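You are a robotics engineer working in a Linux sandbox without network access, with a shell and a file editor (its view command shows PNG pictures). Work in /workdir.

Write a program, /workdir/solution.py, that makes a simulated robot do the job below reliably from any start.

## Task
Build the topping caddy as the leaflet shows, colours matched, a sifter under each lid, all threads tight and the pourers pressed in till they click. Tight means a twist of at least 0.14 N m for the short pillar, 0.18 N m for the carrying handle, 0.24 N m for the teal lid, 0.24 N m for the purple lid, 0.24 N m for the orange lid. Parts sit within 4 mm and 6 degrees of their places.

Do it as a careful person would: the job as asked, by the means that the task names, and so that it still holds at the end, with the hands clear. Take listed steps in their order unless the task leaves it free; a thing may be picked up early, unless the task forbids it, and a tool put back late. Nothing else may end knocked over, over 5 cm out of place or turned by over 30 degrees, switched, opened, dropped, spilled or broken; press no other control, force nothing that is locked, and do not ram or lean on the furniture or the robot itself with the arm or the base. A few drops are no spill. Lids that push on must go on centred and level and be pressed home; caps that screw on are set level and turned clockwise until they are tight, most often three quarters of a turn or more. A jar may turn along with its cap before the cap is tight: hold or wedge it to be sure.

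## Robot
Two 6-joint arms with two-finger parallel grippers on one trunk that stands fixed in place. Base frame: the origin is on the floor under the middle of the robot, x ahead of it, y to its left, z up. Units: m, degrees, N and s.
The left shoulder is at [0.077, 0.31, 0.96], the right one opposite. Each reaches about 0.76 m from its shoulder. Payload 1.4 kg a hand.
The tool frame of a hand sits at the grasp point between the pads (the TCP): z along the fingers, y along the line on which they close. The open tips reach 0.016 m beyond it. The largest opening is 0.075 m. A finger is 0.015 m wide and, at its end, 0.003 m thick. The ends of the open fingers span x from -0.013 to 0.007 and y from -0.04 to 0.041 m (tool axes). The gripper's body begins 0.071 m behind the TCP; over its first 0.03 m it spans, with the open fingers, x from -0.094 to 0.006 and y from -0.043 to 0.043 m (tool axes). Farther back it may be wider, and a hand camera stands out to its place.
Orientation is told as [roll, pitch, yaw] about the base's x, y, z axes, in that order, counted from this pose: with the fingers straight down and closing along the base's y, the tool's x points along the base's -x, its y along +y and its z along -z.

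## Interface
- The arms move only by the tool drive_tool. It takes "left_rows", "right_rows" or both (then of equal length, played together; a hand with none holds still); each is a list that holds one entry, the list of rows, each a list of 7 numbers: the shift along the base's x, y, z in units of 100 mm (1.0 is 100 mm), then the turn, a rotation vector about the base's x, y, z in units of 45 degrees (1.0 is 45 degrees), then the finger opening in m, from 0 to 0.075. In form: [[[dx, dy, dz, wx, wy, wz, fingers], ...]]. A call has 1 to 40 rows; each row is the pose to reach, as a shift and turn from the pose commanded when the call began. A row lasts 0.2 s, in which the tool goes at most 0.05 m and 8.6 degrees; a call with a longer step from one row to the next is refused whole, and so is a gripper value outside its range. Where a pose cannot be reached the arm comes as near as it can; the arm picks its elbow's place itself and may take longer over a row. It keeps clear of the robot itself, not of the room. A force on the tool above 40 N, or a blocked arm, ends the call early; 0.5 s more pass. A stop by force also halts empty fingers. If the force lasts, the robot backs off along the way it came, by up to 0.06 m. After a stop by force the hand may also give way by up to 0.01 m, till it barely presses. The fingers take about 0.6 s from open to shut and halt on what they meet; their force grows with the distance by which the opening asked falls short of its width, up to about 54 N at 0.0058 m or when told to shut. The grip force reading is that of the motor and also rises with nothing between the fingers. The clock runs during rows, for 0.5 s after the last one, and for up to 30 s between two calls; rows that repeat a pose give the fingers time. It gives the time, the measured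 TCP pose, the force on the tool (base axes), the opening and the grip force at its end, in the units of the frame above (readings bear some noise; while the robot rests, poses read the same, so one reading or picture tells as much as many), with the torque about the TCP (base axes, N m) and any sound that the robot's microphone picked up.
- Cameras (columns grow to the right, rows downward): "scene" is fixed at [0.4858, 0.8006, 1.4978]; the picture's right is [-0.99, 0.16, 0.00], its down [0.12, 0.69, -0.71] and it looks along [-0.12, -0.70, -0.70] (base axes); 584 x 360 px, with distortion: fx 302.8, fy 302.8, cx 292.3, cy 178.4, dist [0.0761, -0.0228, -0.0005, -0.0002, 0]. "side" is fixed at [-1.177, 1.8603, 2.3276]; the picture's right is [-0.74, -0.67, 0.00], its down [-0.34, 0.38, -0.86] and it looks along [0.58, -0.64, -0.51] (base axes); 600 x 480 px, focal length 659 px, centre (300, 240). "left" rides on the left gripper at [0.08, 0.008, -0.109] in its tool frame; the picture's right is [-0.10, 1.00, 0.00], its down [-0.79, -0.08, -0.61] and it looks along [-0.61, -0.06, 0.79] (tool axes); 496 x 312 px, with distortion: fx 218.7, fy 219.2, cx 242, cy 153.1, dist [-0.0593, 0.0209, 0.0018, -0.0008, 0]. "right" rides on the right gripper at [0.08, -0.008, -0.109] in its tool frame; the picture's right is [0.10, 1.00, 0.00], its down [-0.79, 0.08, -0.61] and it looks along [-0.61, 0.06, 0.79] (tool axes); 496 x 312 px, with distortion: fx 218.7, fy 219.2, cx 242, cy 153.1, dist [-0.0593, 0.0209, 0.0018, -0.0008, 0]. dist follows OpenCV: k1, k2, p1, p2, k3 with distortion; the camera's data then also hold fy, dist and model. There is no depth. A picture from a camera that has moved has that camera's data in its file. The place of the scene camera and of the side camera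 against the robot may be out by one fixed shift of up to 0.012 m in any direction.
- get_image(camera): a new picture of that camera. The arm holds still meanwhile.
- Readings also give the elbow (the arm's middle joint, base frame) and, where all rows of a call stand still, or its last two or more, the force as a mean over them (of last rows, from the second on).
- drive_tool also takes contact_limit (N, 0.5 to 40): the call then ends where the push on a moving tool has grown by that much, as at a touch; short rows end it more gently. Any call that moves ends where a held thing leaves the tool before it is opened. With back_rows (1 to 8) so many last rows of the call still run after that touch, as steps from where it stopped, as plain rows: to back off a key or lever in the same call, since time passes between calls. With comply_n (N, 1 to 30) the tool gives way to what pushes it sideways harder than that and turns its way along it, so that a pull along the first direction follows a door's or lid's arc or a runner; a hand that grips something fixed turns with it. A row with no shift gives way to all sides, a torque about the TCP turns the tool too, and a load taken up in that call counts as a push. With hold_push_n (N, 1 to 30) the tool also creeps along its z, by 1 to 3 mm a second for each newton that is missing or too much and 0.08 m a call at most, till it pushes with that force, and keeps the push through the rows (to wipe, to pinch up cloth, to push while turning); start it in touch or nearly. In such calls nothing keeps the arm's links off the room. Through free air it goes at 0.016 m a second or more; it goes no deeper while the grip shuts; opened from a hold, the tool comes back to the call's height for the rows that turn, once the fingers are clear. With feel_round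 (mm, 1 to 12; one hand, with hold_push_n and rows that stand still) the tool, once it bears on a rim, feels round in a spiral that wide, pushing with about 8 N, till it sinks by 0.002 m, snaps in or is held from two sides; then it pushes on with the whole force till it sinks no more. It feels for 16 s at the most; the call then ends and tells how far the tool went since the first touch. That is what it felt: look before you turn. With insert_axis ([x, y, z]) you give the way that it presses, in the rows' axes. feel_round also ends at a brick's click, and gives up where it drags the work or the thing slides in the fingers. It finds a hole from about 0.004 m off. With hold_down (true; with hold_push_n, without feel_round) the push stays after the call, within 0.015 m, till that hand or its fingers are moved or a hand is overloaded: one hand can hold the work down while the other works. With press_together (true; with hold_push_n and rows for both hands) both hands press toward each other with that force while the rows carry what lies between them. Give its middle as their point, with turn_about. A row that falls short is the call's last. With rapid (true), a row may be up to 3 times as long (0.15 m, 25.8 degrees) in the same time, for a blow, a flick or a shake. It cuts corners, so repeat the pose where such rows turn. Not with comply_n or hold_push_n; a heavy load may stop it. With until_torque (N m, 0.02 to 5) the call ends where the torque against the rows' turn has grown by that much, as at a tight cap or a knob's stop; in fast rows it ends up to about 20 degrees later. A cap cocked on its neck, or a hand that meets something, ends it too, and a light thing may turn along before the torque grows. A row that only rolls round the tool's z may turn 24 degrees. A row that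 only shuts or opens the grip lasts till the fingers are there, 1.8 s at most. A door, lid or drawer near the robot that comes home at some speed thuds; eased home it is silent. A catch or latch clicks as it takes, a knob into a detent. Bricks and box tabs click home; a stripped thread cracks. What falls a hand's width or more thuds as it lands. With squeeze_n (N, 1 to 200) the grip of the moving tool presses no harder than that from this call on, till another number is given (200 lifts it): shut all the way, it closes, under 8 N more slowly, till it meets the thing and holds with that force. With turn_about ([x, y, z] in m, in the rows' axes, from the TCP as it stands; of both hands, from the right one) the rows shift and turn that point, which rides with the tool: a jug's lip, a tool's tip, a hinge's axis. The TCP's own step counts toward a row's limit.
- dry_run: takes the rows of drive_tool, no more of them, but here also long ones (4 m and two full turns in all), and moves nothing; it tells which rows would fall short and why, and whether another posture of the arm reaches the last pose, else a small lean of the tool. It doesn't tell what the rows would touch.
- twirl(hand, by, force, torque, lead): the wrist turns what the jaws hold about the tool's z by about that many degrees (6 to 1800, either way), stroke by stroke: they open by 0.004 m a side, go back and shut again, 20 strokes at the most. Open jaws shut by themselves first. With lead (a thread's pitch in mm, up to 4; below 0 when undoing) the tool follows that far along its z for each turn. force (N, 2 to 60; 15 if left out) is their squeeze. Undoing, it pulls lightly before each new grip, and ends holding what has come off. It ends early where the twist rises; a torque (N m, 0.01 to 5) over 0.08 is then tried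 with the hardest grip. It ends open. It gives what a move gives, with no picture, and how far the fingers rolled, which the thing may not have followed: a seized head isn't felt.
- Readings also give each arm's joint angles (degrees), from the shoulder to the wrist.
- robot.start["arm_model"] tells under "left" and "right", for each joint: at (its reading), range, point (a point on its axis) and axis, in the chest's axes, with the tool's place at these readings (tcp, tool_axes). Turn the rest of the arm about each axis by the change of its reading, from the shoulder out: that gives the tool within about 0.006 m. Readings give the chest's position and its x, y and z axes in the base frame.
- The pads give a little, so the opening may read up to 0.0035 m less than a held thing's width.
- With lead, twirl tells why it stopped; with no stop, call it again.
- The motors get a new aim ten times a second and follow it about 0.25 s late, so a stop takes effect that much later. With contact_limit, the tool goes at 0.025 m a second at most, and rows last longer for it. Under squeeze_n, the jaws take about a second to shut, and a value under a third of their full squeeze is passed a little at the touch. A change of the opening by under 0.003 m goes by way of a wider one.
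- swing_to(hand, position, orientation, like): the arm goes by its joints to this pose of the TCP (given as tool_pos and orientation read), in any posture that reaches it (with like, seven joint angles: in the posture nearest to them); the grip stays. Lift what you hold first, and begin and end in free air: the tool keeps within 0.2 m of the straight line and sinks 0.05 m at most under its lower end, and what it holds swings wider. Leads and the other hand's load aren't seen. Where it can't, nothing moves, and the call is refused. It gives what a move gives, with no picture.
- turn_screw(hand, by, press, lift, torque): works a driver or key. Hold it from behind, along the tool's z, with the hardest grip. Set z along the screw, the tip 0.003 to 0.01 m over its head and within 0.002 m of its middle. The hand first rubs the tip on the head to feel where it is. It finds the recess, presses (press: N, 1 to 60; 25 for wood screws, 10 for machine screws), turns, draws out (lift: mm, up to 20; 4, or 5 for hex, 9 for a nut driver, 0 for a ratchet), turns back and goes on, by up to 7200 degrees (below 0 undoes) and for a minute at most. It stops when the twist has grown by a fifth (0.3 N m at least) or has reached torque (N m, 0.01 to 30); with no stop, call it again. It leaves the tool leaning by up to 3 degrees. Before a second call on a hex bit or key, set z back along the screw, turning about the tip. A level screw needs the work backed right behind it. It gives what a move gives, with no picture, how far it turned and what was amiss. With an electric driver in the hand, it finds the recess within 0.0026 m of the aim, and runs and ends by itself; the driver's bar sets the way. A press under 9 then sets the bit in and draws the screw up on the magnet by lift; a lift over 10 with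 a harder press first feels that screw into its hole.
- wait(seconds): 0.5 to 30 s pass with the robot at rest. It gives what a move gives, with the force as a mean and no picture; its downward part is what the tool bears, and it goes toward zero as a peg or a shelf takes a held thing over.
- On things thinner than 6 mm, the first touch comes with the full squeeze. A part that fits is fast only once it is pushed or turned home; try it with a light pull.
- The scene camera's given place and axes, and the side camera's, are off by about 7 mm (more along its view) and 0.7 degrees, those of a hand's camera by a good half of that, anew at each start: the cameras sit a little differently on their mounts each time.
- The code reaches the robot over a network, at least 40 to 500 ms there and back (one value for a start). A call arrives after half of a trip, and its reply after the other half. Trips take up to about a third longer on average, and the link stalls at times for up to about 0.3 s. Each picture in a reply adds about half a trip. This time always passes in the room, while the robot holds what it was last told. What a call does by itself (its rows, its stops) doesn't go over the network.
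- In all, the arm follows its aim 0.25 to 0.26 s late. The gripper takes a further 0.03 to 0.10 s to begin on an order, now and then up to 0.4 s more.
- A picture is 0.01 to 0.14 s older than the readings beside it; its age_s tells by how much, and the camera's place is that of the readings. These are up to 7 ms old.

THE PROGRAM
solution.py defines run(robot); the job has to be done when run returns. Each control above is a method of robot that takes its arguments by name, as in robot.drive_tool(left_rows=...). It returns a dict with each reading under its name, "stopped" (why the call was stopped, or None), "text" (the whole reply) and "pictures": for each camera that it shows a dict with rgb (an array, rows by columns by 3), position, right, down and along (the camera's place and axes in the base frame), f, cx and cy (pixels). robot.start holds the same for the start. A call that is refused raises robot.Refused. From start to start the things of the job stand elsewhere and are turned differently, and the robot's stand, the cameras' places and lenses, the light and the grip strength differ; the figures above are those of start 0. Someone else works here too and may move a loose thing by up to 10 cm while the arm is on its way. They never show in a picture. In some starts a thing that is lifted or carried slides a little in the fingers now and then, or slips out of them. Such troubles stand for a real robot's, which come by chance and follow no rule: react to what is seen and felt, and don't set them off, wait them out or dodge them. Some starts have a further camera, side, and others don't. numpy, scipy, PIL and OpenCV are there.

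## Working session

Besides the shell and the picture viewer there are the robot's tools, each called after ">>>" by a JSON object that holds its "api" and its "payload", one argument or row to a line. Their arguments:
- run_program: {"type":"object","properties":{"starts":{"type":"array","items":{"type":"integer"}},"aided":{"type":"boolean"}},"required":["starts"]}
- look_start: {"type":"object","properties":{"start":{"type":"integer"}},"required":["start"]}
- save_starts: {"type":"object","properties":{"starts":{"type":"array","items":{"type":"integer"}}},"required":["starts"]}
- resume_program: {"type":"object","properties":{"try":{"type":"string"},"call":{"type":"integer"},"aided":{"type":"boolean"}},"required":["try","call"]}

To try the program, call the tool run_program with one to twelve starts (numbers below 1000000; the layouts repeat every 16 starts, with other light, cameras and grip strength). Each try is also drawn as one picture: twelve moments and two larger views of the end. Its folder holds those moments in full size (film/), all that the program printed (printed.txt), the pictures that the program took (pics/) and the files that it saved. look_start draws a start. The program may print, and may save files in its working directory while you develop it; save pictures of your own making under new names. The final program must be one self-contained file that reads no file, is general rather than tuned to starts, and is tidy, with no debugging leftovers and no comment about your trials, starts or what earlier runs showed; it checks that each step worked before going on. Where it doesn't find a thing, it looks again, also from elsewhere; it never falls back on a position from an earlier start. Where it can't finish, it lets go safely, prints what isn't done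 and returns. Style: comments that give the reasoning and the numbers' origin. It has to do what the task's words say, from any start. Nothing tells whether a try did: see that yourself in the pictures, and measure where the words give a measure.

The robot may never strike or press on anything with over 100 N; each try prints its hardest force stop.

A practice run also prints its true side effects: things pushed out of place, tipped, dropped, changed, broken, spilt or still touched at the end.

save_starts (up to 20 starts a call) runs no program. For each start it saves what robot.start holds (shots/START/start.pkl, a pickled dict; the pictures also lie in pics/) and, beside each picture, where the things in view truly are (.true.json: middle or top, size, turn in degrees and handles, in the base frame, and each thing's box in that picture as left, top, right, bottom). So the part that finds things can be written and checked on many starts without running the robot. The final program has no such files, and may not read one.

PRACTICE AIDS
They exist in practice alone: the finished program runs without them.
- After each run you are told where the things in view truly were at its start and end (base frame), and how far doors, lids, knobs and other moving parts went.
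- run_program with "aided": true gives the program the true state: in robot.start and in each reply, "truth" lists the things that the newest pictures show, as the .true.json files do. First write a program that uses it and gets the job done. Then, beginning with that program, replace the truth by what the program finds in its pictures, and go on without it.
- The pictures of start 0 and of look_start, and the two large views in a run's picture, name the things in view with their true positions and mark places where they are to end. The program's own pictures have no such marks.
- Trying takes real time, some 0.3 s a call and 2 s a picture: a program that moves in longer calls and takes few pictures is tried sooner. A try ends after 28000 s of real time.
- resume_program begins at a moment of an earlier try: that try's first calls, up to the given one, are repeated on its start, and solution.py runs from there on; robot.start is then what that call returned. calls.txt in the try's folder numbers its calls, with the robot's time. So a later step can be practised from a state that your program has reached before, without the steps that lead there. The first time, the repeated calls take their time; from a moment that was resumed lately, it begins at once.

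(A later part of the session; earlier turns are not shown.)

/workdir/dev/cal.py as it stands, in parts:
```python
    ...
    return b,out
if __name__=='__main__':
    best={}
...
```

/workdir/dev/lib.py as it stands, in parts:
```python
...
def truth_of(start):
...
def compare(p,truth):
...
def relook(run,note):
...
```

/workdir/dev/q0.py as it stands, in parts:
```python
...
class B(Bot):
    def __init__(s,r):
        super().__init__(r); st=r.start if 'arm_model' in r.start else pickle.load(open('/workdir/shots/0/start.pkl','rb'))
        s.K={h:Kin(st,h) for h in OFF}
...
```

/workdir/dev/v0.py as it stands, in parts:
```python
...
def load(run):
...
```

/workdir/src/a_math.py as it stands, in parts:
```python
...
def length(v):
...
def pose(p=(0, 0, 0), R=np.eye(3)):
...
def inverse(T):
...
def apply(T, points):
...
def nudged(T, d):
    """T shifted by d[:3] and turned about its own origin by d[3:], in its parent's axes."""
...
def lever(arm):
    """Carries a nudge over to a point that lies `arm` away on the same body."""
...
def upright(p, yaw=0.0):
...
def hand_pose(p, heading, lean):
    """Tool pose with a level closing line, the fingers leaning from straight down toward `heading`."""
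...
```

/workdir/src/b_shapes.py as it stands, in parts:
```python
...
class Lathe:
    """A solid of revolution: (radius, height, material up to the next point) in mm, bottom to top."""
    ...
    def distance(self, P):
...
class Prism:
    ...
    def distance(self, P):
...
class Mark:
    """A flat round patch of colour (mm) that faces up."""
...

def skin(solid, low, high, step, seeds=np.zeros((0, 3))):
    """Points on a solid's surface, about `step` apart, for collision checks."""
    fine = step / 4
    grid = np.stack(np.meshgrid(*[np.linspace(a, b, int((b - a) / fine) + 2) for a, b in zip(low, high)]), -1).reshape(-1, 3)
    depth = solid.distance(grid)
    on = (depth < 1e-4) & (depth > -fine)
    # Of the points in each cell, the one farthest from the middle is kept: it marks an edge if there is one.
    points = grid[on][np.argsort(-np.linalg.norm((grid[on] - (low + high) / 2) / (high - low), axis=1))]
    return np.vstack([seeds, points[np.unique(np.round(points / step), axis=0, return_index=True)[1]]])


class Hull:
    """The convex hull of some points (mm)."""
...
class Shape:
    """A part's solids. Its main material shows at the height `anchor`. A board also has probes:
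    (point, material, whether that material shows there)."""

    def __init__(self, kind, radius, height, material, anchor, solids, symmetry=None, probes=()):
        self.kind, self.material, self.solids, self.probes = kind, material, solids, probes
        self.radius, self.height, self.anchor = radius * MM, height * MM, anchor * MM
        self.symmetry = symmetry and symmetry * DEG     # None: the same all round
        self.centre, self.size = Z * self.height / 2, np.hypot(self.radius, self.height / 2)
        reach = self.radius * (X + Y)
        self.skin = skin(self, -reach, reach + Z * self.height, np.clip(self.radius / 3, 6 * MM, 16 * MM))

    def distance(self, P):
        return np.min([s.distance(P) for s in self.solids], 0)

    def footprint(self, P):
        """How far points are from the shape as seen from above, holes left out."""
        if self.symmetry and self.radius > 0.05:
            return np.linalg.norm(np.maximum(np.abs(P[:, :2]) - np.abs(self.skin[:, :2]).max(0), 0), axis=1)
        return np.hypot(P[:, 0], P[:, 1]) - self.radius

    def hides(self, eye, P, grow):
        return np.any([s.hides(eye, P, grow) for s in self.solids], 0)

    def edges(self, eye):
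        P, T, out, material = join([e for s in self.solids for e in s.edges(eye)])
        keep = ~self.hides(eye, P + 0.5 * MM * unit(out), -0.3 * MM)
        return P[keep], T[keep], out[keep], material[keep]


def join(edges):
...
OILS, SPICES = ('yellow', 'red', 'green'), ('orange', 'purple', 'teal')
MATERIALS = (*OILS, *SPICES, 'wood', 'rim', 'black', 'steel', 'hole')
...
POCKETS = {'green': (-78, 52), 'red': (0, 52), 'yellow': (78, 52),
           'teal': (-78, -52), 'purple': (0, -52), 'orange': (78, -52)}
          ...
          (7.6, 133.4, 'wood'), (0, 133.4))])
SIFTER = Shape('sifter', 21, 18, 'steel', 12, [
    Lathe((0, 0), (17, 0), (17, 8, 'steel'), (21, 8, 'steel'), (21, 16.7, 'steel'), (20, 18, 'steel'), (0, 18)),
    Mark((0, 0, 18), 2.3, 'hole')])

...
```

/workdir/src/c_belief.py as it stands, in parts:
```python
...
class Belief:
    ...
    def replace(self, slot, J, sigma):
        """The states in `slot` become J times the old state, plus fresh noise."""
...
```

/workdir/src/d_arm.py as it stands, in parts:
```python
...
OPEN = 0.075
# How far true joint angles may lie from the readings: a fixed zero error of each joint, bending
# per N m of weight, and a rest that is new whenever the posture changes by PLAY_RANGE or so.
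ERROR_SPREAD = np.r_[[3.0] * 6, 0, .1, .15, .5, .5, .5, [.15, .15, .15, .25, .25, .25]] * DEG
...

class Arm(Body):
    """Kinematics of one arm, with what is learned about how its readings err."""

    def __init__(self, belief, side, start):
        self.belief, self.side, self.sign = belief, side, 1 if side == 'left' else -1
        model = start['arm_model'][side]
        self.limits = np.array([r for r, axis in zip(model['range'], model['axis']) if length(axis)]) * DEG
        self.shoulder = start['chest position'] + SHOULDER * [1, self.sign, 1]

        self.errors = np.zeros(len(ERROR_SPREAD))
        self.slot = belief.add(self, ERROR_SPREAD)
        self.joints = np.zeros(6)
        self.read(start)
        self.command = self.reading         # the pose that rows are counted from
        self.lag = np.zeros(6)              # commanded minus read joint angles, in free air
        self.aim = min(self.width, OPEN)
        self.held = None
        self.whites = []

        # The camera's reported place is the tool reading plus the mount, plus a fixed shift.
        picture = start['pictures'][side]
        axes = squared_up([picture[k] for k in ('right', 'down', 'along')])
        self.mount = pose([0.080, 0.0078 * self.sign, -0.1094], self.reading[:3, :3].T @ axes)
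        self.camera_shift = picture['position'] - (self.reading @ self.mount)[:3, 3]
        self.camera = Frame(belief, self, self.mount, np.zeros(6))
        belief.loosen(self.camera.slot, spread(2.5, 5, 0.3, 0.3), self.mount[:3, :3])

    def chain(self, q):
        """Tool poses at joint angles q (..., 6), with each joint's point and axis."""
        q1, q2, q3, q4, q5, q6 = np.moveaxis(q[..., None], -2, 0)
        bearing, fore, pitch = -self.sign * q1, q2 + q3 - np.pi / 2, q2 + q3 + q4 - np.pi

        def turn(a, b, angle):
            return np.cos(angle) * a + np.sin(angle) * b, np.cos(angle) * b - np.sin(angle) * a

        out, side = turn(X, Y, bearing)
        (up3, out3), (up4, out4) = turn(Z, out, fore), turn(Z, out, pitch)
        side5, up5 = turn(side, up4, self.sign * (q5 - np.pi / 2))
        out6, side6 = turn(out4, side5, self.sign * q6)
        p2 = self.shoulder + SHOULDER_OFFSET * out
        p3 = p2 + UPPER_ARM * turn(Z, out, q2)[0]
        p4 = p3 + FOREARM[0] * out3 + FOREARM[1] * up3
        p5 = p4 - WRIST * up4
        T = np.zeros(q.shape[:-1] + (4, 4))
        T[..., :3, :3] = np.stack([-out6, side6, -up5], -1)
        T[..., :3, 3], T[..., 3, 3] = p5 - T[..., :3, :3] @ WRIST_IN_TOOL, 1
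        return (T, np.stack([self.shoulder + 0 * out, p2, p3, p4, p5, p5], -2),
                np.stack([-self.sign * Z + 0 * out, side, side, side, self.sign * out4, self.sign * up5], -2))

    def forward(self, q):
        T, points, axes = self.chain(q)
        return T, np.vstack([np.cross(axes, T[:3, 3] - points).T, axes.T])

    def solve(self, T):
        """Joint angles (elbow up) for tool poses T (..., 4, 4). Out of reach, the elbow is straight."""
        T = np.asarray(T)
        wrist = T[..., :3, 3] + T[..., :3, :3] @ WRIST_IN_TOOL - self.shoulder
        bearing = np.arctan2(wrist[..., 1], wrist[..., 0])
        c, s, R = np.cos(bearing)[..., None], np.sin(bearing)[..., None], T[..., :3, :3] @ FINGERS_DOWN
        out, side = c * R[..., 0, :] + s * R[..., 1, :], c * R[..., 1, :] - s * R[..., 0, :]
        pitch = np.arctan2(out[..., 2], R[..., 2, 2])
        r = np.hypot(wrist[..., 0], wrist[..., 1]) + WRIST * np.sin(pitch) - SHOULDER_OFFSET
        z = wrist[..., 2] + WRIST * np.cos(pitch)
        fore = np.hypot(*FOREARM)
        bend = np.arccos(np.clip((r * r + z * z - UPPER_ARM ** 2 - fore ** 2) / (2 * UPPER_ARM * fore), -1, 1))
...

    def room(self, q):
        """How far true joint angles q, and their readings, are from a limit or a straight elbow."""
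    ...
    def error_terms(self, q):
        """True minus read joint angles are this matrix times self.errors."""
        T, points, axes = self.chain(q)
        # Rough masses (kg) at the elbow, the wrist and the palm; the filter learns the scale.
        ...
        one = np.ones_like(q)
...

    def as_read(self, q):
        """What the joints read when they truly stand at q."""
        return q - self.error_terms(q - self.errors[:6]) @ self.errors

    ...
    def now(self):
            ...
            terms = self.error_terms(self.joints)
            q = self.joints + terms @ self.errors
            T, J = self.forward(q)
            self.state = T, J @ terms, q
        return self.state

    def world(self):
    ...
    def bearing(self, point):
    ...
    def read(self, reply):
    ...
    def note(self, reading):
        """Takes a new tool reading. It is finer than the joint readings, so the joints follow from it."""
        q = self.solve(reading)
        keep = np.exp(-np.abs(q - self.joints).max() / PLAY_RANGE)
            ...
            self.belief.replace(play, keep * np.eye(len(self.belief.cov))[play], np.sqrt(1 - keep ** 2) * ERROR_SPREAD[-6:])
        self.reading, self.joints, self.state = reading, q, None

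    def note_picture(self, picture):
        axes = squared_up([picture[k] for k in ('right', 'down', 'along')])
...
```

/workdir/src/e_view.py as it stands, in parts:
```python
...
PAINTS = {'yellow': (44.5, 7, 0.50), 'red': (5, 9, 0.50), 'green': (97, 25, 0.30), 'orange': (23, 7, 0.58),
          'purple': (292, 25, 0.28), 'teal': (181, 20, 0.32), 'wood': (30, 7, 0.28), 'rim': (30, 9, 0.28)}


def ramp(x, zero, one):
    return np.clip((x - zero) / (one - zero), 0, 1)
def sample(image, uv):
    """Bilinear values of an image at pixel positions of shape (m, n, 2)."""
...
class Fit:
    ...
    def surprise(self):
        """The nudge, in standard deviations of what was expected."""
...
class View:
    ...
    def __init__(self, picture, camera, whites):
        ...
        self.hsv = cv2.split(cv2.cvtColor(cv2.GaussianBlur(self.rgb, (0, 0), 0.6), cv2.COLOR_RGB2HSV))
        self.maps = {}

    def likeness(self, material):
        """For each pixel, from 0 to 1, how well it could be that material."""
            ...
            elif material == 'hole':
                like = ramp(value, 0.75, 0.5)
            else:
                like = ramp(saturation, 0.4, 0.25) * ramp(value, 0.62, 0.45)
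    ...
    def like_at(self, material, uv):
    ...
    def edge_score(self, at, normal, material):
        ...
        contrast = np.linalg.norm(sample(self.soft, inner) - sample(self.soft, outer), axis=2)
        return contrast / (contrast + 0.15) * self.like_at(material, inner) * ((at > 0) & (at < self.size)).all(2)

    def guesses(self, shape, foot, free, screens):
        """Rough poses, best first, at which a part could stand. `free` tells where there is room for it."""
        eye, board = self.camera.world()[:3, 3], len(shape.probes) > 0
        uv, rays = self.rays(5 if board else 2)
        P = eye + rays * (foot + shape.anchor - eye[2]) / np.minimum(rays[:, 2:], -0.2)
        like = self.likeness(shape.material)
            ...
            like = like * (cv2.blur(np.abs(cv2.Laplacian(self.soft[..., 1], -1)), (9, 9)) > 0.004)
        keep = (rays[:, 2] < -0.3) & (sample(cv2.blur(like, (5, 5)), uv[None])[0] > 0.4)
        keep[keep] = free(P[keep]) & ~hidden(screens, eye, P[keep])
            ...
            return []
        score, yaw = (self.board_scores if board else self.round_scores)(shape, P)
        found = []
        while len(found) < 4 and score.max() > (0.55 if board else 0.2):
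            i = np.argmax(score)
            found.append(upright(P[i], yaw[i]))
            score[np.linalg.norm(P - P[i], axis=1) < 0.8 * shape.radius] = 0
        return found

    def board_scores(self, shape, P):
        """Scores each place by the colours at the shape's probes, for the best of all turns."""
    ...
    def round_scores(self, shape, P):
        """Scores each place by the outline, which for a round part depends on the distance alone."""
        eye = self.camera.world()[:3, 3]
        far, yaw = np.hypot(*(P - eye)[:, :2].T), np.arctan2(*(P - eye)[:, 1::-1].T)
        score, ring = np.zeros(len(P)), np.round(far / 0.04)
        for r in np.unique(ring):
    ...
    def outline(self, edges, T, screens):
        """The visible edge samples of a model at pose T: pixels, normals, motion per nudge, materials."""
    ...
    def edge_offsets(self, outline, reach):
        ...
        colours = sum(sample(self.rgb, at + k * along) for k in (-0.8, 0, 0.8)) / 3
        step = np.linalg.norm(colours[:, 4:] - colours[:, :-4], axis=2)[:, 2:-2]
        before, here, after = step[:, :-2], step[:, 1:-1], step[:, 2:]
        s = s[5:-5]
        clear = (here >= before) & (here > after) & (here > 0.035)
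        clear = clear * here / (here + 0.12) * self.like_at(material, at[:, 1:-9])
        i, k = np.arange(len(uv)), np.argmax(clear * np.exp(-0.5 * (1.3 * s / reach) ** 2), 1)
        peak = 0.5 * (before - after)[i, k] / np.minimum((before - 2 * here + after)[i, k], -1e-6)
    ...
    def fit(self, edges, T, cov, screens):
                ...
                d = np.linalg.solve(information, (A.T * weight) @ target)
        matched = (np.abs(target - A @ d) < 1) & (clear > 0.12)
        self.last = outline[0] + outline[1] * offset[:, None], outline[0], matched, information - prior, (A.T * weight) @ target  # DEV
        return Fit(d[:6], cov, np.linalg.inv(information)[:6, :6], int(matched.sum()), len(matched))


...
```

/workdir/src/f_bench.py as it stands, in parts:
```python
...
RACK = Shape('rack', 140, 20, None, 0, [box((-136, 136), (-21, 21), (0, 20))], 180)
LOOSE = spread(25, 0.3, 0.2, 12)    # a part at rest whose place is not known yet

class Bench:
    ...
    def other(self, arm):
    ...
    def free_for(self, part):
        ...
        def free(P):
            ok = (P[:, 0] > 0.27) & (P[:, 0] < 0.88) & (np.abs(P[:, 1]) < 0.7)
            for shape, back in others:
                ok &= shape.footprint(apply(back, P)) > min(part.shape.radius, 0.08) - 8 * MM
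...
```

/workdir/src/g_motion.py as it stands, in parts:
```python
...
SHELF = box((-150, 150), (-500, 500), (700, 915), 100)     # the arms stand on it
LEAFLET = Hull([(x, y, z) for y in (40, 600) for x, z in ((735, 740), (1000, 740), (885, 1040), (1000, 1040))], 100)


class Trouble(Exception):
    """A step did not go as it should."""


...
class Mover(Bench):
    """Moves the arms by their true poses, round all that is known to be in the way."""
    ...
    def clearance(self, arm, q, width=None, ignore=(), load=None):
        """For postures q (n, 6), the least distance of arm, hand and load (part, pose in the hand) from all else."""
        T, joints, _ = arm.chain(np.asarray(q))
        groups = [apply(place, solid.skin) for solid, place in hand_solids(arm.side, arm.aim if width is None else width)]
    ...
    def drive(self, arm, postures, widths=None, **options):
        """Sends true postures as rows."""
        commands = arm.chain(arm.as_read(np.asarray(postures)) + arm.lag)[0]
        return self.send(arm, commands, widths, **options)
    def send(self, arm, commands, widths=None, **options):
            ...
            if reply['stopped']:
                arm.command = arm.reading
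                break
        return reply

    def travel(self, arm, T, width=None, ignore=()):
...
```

```bash
cd /workdir; cat > dev/ed.py <<'E'
class Ed:
    def __init__(s,f): s.f='/workdir/src/'+f; s.s=open(s.f).read()
    def rep(s,a,b):
        assert a in s.s,('missing',a)
        s.s=s.s.replace(a,b); s.save(); return s
    def cut(s,a,b,new):
        i=s.s.index(a); j=s.s.index(b,i+1) if b else len(s.s); s.s=s.s[:i]+new+s.s[j:]; s.save(); return s
    def save(s): open(s.f,'w').write(s.s)
E
cd dev; python3 - <<'E'
from ed import Ed
e=Ed('d_arm.py')
e.cut("# How far true joint","\n\nclass Arm",'''# How the true arm differs from its readings, as (usual value, spread). Fitted to camera poses that
# were measured against the parts; this model leaves 0.4 mm and 0.06 degrees unexplained.
ZERO_ERRORS = np.zeros(6), np.array([1.2, 1, 1, 3, 2.5, 2.5]) * DEG
BENDING = np.array([0, .05, .01, .3, .6, 0]) * DEG, np.array([0, .03, .03, .2, .4, 0]) * DEG   # per N m of weight
REST = np.zeros(6), np.array([.06, .06, .08, .1, .1, .1]) * DEG     # new with each REST_RANGE of motion
STAND = np.r_[0, 0, 0, 0, -0.75 * DEG, 0], np.r_[13 * MM, 4 * MM, 4 * MM, 0.3 * DEG, 0.45 * DEG, 0]
REST_RANGE = 15 * DEG
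SLACK = np.array([.12, .02, 0, .02, .05, .04]) * DEG    # a joint trails its motor by this much
''')
e.rep('''        self.errors = np.zeros(len(ERROR_SPREAD))
        self.slot = belief.add(self, ERROR_SPREAD)
        self.joints = np.zeros(6)
''','''        self.errors, sigma = np.hstack([ZERO_ERRORS, BENDING, REST, STAND])
        self.slot = belief.add(self, sigma)
        self.joints, self.slack = np.zeros(6), np.zeros(6)
''')
e.rep('''    def chain(self, q):
        """Tool poses at joint angles q (..., 6), with each joint's point and axis."""''','''    def stand(self):
        return nudged(pose(self.shoulder), self.errors[18:])

    def chain(self, q):
        """Where the tool and the joints truly are at true joint angles q (..., 6)."""
        T, points, _ = self.ideal_chain(q)
        S = self.stand() @ pose(-self.shoulder)
        return S @ T, apply(S, points)

    def solve(self, T):
        """The true joint angles for true tool poses T (..., 4, 4)."""
        return self.ideal_solve(pose(self.shoulder) @ inverse(self.stand()) @ np.asarray(T))

    def ideal_chain(self, q):
        """Tool poses at joint angles q as the robot reckons them, with each joint's point and axis."""''')
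e.rep('''        T, points, axes = self.chain(q)
        return T, np.vstack(''','''        T, points, axes = self.ideal_chain(q)
        return T, np.vstack(''')
e.rep('''    def solve(self, T):
        """Joint angles (elbow up) for tool poses T (..., 4, 4). Out of reach, the elbow is straight."""
        T = np.asarray(T)
''','''    def ideal_solve(self, T):
        """The reverse of `ideal_chain`, elbow up. Out of reach, the elbow is straight."""
''')
e.rep('''this matrix times self.errors."""
        T, points, axes = self.chain(q)''','''this matrix times the joints' errors."""
        T, points, axes = self.ideal_chain(q)''')
e.rep("return q - self.error_terms(q - self.errors[:6]) @ self.errors","return q - self.error_terms(q - self.errors[:6]) @ self.errors[:18] - self.slack")
e.rep('''            q = self.joints + terms @ self.errors
            T, J = self.forward(q)
            self.state = T, J @ terms, q
''','''            q = self.joints + terms @ self.errors[:18] + self.slack
            T = self.chain(q)[0]
            self.state = T, np.hstack([self.forward(q)[1] @ terms, lever(T[:3, 3] - self.shoulder)]), q
''')
e.cut("        q = self.solve(reading)","        self.reading, self.joints",'''        q = self.ideal_solve(reading)
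        self.slack = np.clip(self.slack - (q - self.joints), -SLACK, SLACK)
        keep = np.exp(-np.abs(q - self.joints).max() / REST_RANGE)
        if keep < 0.995:
            rest = slice(self.slot.start + 12, self.slot.start + 18)
            self.errors[12:18] *= keep
            self.belief.replace(rest, keep * np.eye(len(self.belief.cov))[rest], np.sqrt(1 - keep ** 2) * REST[1])
''')
e.rep('''    def note_picture(''','''    def note_way(self, commands):
        """The side from which each joint came to its end decides where its slack lies."""
        way = self.ideal_solve(np.array(commands))
        for q in way - way[-1]:
            self.slack = np.where(np.abs(q) > 1 * DEG, np.sign(q) * SLACK, self.slack)
        self.state = None

    def note_picture(''')
e=Ed('g_motion.py')
e.rep("T, joints, _ = arm.chain(np.asarray(q))","T, joints = arm.chain(np.asarray(q))")
e.rep("commands = arm.chain(arm.as_read","commands = arm.ideal_chain(arm.as_read")
e.rep('''                arm.command = arm.reading
                break
''','''                arm.command = arm.reading
                break
            arm.note_way([T for T, _ in rows[i:i + 40]])
''')
e=Ed('b_shapes.py')
e.rep('''def skin(solid''','''class Dots(Mark):
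    """Small dark holes in a flat top (mm). Each is sampled at its middle, across four directions."""

    def __init__(self, centres):
        a = np.tile(np.arange(4) * 45 * DEG, len(centres))[:, None]
        # The long tangents keep these samples from being thinned out.
        self.ring = np.repeat(centres, 4, 0) * MM, 20 * (np.cos(a) * Y - np.sin(a) * X), np.cos(a) * X + np.sin(a) * Y + 9 * Z
        self.material = 'hole'


def skin(solid''')
e.rep("    Mark((0, 0, 18), 2.3, 'hole')])","    Dots(SIFTER_DOTS)], 360, [(dot * MM, 'hole', 1) for dot in SIFTER_DOTS])")
e.rep("SIFTER = Shape('sifter', 21, 18, 'steel', 12, [","SIFTER_DOTS = np.array([(0, 0, 18)] + [(9.5 * np.cos(a * DEG), 9.5 * np.sin(a * DEG), 18) for a in (0, 60, 120, 180, 300)])\nSIFTER = Shape('sifter', 21, 18, 'hole', 18, [")
e.rep("A board also has probes:","One that is not round may have probes:")
e=Ed('e_view.py')
e.rep('''                like = ramp(value, 0.75, 0.5)
''','''                like = ramp(self.dip, 0.01, 0.08) * ramp(cv2.GaussianBlur(saturation, (0, 0), 2), 0.45, 0.3)
''')
e.rep('''        self.maps = {}
''','''        # How much darker a pixel is than what lies round it, where that is so in every direction.
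        grey = np.log(cv2.GaussianBlur(self.rgb.mean(2), (0, 0), 1.0) + 0.05)
        self.dip = np.min([cv2.morphologyEx(grey, cv2.MORPH_BLACKHAT, k.astype(np.uint8))
                           for k in (np.ones((1, 11)), np.ones((11, 1)), np.eye(9), np.eye(9)[::-1])], 0)
        self.maps = {}
''')
e.rep('''        return contrast / (contrast + 0.15) * self.like_at(material, inner) * ((at > 0) & (at < self.size)).all(2)
''','''        score = contrast / (contrast + 0.15) * self.like_at(material, inner)
        if (material == HOLE).any():
            score[material == HOLE] = 3 * sample(self.likeness('hole'), at[material == HOLE])
        return score * ((at > 0) & (at < self.size)).all(2)
''')
e.rep('''        step = np.linalg.norm(colours[:, 4:] - colours[:, :-4], axis=2)[:, 2:-2]
''','''        step = np.linalg.norm(colours[:, 4:] - colours[:, :-4], axis=2)[:, 2:-2]
        like, dots = self.like_at(material, at[:, 1:-9]), material == HOLE
        if dots.any():      # for these it is the darkest place that counts
            dark = -cv2.GaussianBlur(colours[dots].mean(2), (0, 0), 2, sigmaY=0.01)[:, 4:-4]
            step[dots], like[dots] = 0.3 + dark - dark.min(1, keepdims=True), sample(self.likeness('hole'), at[dots, 5:-5])
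''').rep("* self.like_at(material, at[:, 1:-9])\n        i, k","* like\n        i, k")
e.rep('''        matched = (np.abs(target - A @ d) < 1) & (clear > 0.12)
''','''        matched = (np.abs(target - A @ d) < 1) & (clear > 0.12)
        if (outline[3] == HOLE).sum() >= 16:    # the dots are sure, while the steel's outline comes and goes
            matched = matched[outline[3] == HOLE]
''')
e.rep("        self.last = outline[0] + outline[1] * offset[:, None], outline[0], matched, information - prior, (A.T * weight) @ target  # DEV\n","")
e.rep("def ramp(","HOLE = MATERIALS.index('hole')\n\n\ndef ramp(").rep("'rim': (30, 9, 0.28)}\n\n\nHOLE","'rim': (30, 9, 0.28)}\nHOLE")
e.rep('''        eye, board = self.camera.world()[:3, 3], len(shape.probes) > 0
        uv, rays = self.rays(5 if board else 2)
''','''        eye = self.camera.world()[:3, 3]
        uv, rays = self.rays(5 if shape.radius > 0.1 else 1 if shape is SIFTER else 2)
''').rep("(sample(cv2.blur(like, (5, 5)), uv[None])[0] > 0.4)","(sample(like if shape is SIFTER else cv2.blur(like, (5, 5)), uv[None])[0] > 0.4)")
e.rep("(self.board_scores if board else","(self.probe_scores if shape.probes else").rep("def board_scores","def probe_scores").rep("(0.55 if board else 0.2)","(0.55 if shape.probes else 0.2)").rep("< 0.8 * shape.radius] = 0","< min(0.8 * shape.radius, 0.03)] = 0")
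e=Ed('f_bench.py')
e.rep('''            ok = (P[:, 0] > 0.27) & (P[:, 0] < 0.88) & (np.abs(P[:, 1]) < 0.7)
''','''            ok = (P[:, 0] > 0.27) & (P[:, 0] < 0.88) & (np.abs(P[:, 1]) < 0.7) & (LEAFLET.distance(P) > 0)
''').rep("LOOSE = spread","LEAFLET = Hull([(x, y, z) for y in (40, 600) for x, z in ((735, 740), (1000, 740), (885, 1040), (1000, 1040))], 100)\nLOOSE = spread")
Ed('g_motion.py').cut("LEAFLET = Hull","\n\nclass Trouble","")
E
cat > t2.py <<'E'
from lib import *
from collections import defaultdict
S=defaultdict(list); G=defaultdict(list)
for run in sys.argv[1:]:
    T=truth_of(int(run.split('start')[1]))
    def note(b,what,view,*a):
        if what=='measure' and a[1].shown>=15: S[a[0].shape.kind].append((a[1].share,a[1].surprise(),a[1].shown))
        if what=='guess' and a[1].share>.55 and a[1].matched>12:
            c=compare(a[0],T)
            if c: G[a[0].shape.kind].append((length(c[0])<35,'%d/%d'%(a[1].matched,a[1].shown)))
    b,_=relook(run,note)
    for p in b.parts:
        c=compare(p,T); print(p.name,c[0].round(1) if c and p.known else p.known,end='; ')
    print()
for k,v in S.items():
    v=np.array(v); print(k,len(v),'share',np.percentile(v[:,0],[0,10,50,90]),'surprise',np.percentile(v[:,1],[10,50,90,100]),'\n   true',*[s for ok,s in G[k] if ok][:14],'\n   FALSE',*[s for ok,s in G[k] if not ok][:20])
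E
python3 t2.py 006_start0 006_start3 006_start7
```

```text
base [-2.6 -2.6  0.3]; plate [ 2.1 -4.   0.2]; yellow cruet [-4.9 -4.3  0.7]; red cruet [-5.5 -5.4  0.4]; green cruet [-3.7 -5.3  0.5]; orange shaker [-0.7 -1.9 -0.2]; purple shaker [ 2.2 -1.6 -0.3]; teal shaker [ 0.9 -1.6  0.2]; handle [-6.5 -3.  -0.5]; orange lid True; purple lid True; teal lid True; yellow pourer [-4.9 -3.2  0.2]; red pourer [-4.2 -3.2  0.1]; green pourer [-5.4 -3.  -0.1]; sifter 1 [ -19.8 -769.2   -0. ]; sifter 2 [ 0.3 -0.9 -0.1]; sifter 3 [-0.2 -1.5 -0. ]; pillar [289.8 391.5   0.5]; 
base [-3.3  5.9  0.3]; plate [-4.8  6.6  0. ]; yellow cruet [-3.2  6.6  0.3]; red cruet [-1.7  6.8  0.6]; green cruet [-2.   6.2  0.5]; orange shaker [-4.1  6.6 -0.2]; purple shaker [-5.5  5.9  0. ]; teal shaker [-4.6  5.7  0.2]; handle [-2.1  6.  -0.3]; orange lid True; purple lid True; teal lid True; yellow pourer [-2.4  5.8  0.2]; red pourer [-2.5  5.9 -0.2]; green pourer [-2.1  5.9  0.1]; sifter 1 [-3.6  5.4 -0.1]; sifter 2 [ -80.3 -670.1    0. ]; sifter 3 False; pillar [-2.3  5.5  0.1]; 
base [-2.1 -2.3  0.1]; plate [-0.5 -1.7 -0. ]; yellow cruet [-4.  -3.1  0.5]; red cruet [-4.3 -3.3  0.5]; green cruet [-3.6 -2.6  0.4]; orange shaker [-0.9 -1.2 -0.2]; purple shaker [-0.8 -1.8  0.1]; teal shaker [-1.4 -1.5  0.3]; handle [-4.8 -2.2 -0.1]; orange lid True; purple lid True; teal lid True; yellow pourer [-3.7 -2.3  0.3]; red pourer [-3.3 -2.2 -0.1]; green pourer [-4.  -2.3 -0.1]; sifter 1 [-1.8 -1.  -0.1]; sifter 2 [-0.8 -0.3  0.1]; sifter 3 False; pillar [-4.4 -1.6 -0.1]; 
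base 77 share [0.751 0.831 0.967 0.989] surprise [0.618 1.282 1.95  3.308] 
   true 389/403 384/395 424/441 
   FALSE 390/402
cruet 154 share [0.738 0.858 0.963 1.   ] surprise [0.461 0.987 1.858 2.812] 
   true 22/26 22/26 24/27 47/48 47/48 47/48 26/29 50/52 50/52 51/52 19/29 18/29 37/38 37/38 
   FALSE 24/27 47/48 49/52 62/65 64/65 50/52 19/19 83/103 17/17
pourer 145 share [0.556 0.753 0.923 0.972] surprise [0.244 0.547 1.124 1.906] 
   true 21/23 21/23 18/22 19/22 36/39 36/40 18/19 21/26 21/26 21/23 21/23 22/24 23/24 21/24 
   FALSE 14/20 15/20 16/29 13/18 14/20 15/20
lid 73 share [0.41  0.903 1.    1.   ] surprise [0.34  0.773 1.405 2.121] 
   true 
   FALSE
handle 35 share [0.778 0.889 0.953 0.983] surprise [0.478 0.89  1.933 3.266] 
   true 34/35 35/36 31/36 35/36 
   FALSE 27/40 25/42 26/36 32/37 27/41 29/37 25/39
plate 31 share [0.972 0.978 1.    1.   ] surprise [0.539 0.855 1.516 1.646] 
   true 162/162 235/252 257/304 256/303 
   FALSE 158/212
shaker 77 share [0.406 0.715 0.87  0.961] surprise [0.512 1.04  1.666 2.201] 
   true 70/86 73/86 73/85 35/45 35/44 35/45 57/60 57/60 57/60 28/38 31/55 31/56 30/53 50/54 
   FALSE 72/87 56/60 51/54 56/56
sifter 28 share [0.    0.805 1.    1.   ] surprise [0.28  0.618 1.262 5.13 ] 
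   true 16/16 16/16 24/24 24/24 24/24 24/24 24/24 24/24 20/20 24/24 24/24 20/20 24/24 24/24 
   FALSE 14/24 14/24 14/24 18/24 18/24 18/24 16/24 14/24 16/24 14/24 16/24 14/24 15/24 15/24 15/24 15/24 21/24 15/24 20/24 15/24
pillar 23 share [0.382 0.532 0.848 0.945] surprise [0.586 1.189 2.92  3.868] 
   true 32/46 33/46 36/46 25/26 26/27 26/27 27/27 25/27 27/27 
   FALSE 13/19 19/27 14/25 13/22 15/27 17/27 25/37 21/37 22/38 16/28 17/28 18/28 24/42 26/40 24/40 14/22 15/23 15/23 19/28 17/28
```

```bash
cd /workdir/dev; python3 - <<'E'
from ed import Ed
e=Ed('b_shapes.py')
e.rep("    Lathe((0, 0), (17, 0), (17, 8,","    Lathe((0, 0), (17.5, 0), (17.5, 8,")
E
cat > feas.py <<'E'
from lib import *
st=pickle.load(open('/workdir/shots/0/start.pkl','rb'))
class F: start=st
GR={'pillar':[(22,22)],'plate':[(24,30)],'handle':[(122,31.5)],'cruet':[(86,46),(133,23)],'pourer':[(33.5,25)],'shaker':[(72,46)],'sifter':[(26,42)],'lid':[(21,52)]}
def seats(b):
    S=[(b.pillar,(0,0,23),12),(b.plate,(0,0,49),32),(b.handle,(0,0,71),10)]
    S+=[(b.cruets[c],(*POCKETS[c],11),44) for c in ('green','red','yellow')]+[(b.pourers[c],(*POCKETS[c],11+134.3-14),16) for c in ('green','red','yellow')]
    S+=[(b.shakers[c],(*POCKETS[c],11),44) for c in SPICES]+[(s,(*POCKETS[c],11+87.4-8),10) for s,c in zip(b.sifters,SPICES)]+[(b.lids[c],(*POCKETS[c],88.5),22) for c in SPICES]
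    return S
def table(x,y,yaw,only=None):
    b=Mover(F()); b.missing=lambda:[]; B=upright([x,y,TABLE],yaw*DEG); b.base.put(None,B,np.zeros(6)); b.base.known=True
    leans=np.arange(0,81,10); heads=np.arange(-120,121,10)
    print('base',x,y,yaw)
    for p,at,rise in seats(b):
        P=apply(B,np.array(at)*MM)
        if only is None or p.shape.kind in only:
          line_=''
          for arm in b.arms:
            for h,d in GR[p.shape.kind]:
                T=np.array([hand_pose(P+Z*h*MM,arm.bearing(P)+a*DEG,l*DEG) for l in leans for a in heads]); U=T.copy(); U[:,2,3]+=(rise+8)*MM
                q,u=arm.solve(T),arm.solve(U); ok=(arm.room(q)>3*DEG)&(arm.room(u)>3*DEG)
                if ok.any(): ok[ok]=np.minimum(*[b.clearance(arm,v[ok],(d+8)*MM,[b.other(arm),b.base,b.plate,*(b.cruets.values() if p.shape.kind=='pourer' else ()),*(b.shakers.values() if p.shape.kind=='sifter' else())] if p.shape.kind in('pillar','pourer','sifter') else [b.other(arm)]) for v in (q,u)])>5*MM
                ok=ok.reshape(len(leans),-1); line_+=' %s%-3d '%(arm.side[0],h)+' '.join('%2s'%(n or '.') for n in ok.sum(1))
          print('%-14s'%p.name,line_)
        p.put(None,upright(P,yaw*DEG),np.zeros(6)); p.known=True
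if __name__=='__main__':
    for a in sys.argv[1:]: table(*map(float,a.split(',')))
E
python3 feas.py .55,.1,-90 .5,.05,-90 .44,0,-90
```

```text
base 0.55 0.1 -90.0
pillar          l22   4  . 17 17 17 17  .  .  . r22   .  .  .  .  7  9  .  .  .
plate           l24   .  . 13 15 15 15 15  7  . r24   .  .  .  .  5  9 11  7  .
handle          l122  .  .  . 11 13 15 15 15 14 r122  .  .  .  .  .  7  9 11 13
green cruet     l86   .  .  . 11 12  8  6  6  5 l133  .  .  .  7 11 10  9 10  9 r86   .  .  .  .  .  .  .  .  . r133  .  .  .  .  .  .  .  .  .
red cruet       l86   .  .  .  .  .  .  .  .  . l133  .  .  .  .  .  .  .  .  . r86   .  .  .  .  .  .  .  .  . r133  .  .  .  .  .  .  .  .  1
yellow cruet    l86   .  .  .  .  3  3  .  .  . l133  .  .  .  .  5  6  4  5  5 r86   .  .  .  .  3  8  6  7  7 r133  .  .  .  .  .  7  8  9 10
green pourer    l33   .  .  .  7 11 13  9  9  8 r33   .  .  .  .  .  .  .  .  .
red pourer      l33   .  .  .  .  .  .  .  1  . r33   .  .  .  .  .  .  .  .  1
yellow pourer   l33   .  .  .  .  4  9  4  4  4 r33   .  .  .  .  .  7  9  9 10
orange shaker   l72   .  .  9 12 12 12 10 10  . r72   .  .  3 10 15 15 15 15  .
purple shaker   l72   2  .  .  .  .  6  9  8  . r72   .  .  .  .  .  3  4  4  .
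teal shaker     l72   7  9 15 17 18 15 12 12  . r72   .  .  .  .  .  4  2  3  .
sifter 1        l26   1  . 10 14 15 13 12 11 11 r26   .  .  3 13 15 15 15 15 14
sifter 2        l26   2  .  .  1  6 10 13 14 14 r26   .  .  .  .  3  6  9 10 13
sifter 3        l26  10 11 15 21 18 18 17 17 14 r26   .  .  .  .  .  6  7  8  9
orange lid      l21   .  .  9 11 15 12 11  8  6 r21   .  .  2  9 15 15 15 14 12
purple lid      l21   2  .  .  .  5 10 13  8  3 r21   .  .  .  .  3  6  9  6  4
teal lid        l21   9 11 14 16 18 18 17 13  9 r21   .  .  .  .  .  5  6  3  3
base 0.5 0.05 -90.0
pillar          l22  10 23 23 19 19 17  .  .  . r22   .  .  5 13 13 15  .  .  .
plate           l24   6 23 19 19 17 17 17  7  . r24   .  .  . 11 13 15 15  8  .
handle          l122  .  .  9 13 15 15 15 15 14 r122  .  .  .  3  9 13 13 13 14
green cruet     l86   .  . 11 12 11 10  7  7  5 l133  .  .  5 12 15 11 10 10  9 r86   .  .  .  .  .  .  .  .  . r133  .  .  .  .  .  1  1  2  2
red cruet       l86   .  .  .  .  .  .  .  .  . l133  .  .  .  .  .  .  .  1  1 r86   .  .  .  .  .  .  .  .  . r133  .  .  .  .  .  .  .  1  2
yellow cruet    l86   .  .  .  .  1  2  .  .  . l133  .  .  .  .  7  5  4  4  4 r86   .  .  .  8 10 10  8  8  6 r133  .  .  .  5 11 10 10 11 10
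green pourer    l33   .  .  7 13 14 15 10 10  9 r33   .  .  .  .  .  5  2  2  2
red pourer      l33   .  .  .  4  .  .  1  1  1 r33   .  .  .  .  .  .  1  2  2
yellow pourer   l33   .  .  .  .  5  9  4  4  4 r33   .  .  .  7 11 13 10 11 10
orange shaker   l72   1  .  9 14 11 12 10  9  . r72   8 10 13 15 19 17 17 17  .
purple shaker   l72   3  .  .  .  .  6  9  8  . r72   .  .  .  .  .  5  5  5  .
teal shaker     l72  10  9 15 18 20 16 13 12  . r72   .  .  .  7  8  7  4  4  .
sifter 1        l26   2  . 10 15 15 12 12 11 11 r26   8 11 13 19 19 17 17 17 14
sifter 2        l26   3  1  .  1  6 10 12 13 14 r26   .  .  .  1  5  9 10 11 13
sifter 3        l26  12 11 15 21 20 19 17 16 14 r26   .  .  .  7  9  9  9  9 10
orange lid      l21   2  .  9 12 15 11 11  7  5 r21   7 10 12 14 19 17 17 16 12
purple lid      l21   2  .  .  .  5 10 12  7  3 r21   .  .  .  .  5  8 10  6  3
teal lid        l21   9 10 14 16 19 18 17 12  9 r21   .  .  .  7  8  8  8  4  4
base 0.44 0.0 -90.0
pillar          l22  18 23 23 21 19 19  .  .  . r22  20 23 23 21 19 19  .  .  .
plate           l24  14 23 23 19 19 17 17  8  . r24  14 23 23 19 19 17 17  8  .
handle          l122  .  . 13 15 15 15 15 15 14 r122  .  . 13 15 15 15 15 15 14
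green cruet     l86   . 11 13 14 13 11  9  7  6 l133  .  . 15 14 16 11 11 11 10 r86   .  .  .  3  6  3  .  .  . r133  .  .  .  .  9  4  3  3  4
red cruet       l86   .  .  1  .  .  .  .  .  . l133  .  .  .  .  .  .  1  2  . r86   .  .  .  .  .  .  .  .  . r133  .  .  .  .  .  .  1  2  2
yellow cruet    l86   .  .  .  2  2  3  .  .  . l133  .  .  .  .  9  4  3  3  4 r86   .  7 13 12 11 11  9  8  6 r133  .  . 15 14 16 11 11 11 10
green pourer    l33   .  . 15 17 16 17 11 11 10 r33   .  .  .  1  7 11  4  3  4
red pourer      l33   .  .  3  4  2  2  2  1  1 r33   .  .  3  4  2  2  2  3  2
yellow pourer   l33   .  .  .  1  6  9  3  3  4 r33   .  . 15 17 16 17 11 11 10
orange shaker   l72   2  6 10 13 10 11 10  8  . r72  10  9 15 18 19 19 17 15  .
purple shaker   l72   3  .  .  .  .  6  9  8  . r72   3  .  .  .  .  5  6  6  .
teal shaker     l72  10  9 15 18 19 16 14 13  . r72   2  6 10 13 10  8  6  4  .
sifter 1        l26   3 11 10 14 14 11 11 10 10 r26  11 11 15 21 19 19 17 15 10
sifter 2        l26   5  2  .  1  5 10 11 12 13 r26   5  2  .  1  5 10 11 12 13
sifter 3        l26  11 11 15 21 19 19 17 15 10 r26   3 11 10 14 14 10 10  9 10
orange lid      l21   3  8  9 12 13 10 10  6  4 r21   9 10 14 16 19 19 17 13  6
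purple lid      l21   4  1  .  .  5 10 11  7  3 r21   4  1  .  .  5 10 11  6  4
teal lid        l21   9 10 14 16 19 19 17 12  5 r21   2  8  9 12 13 10 10  4  4
```

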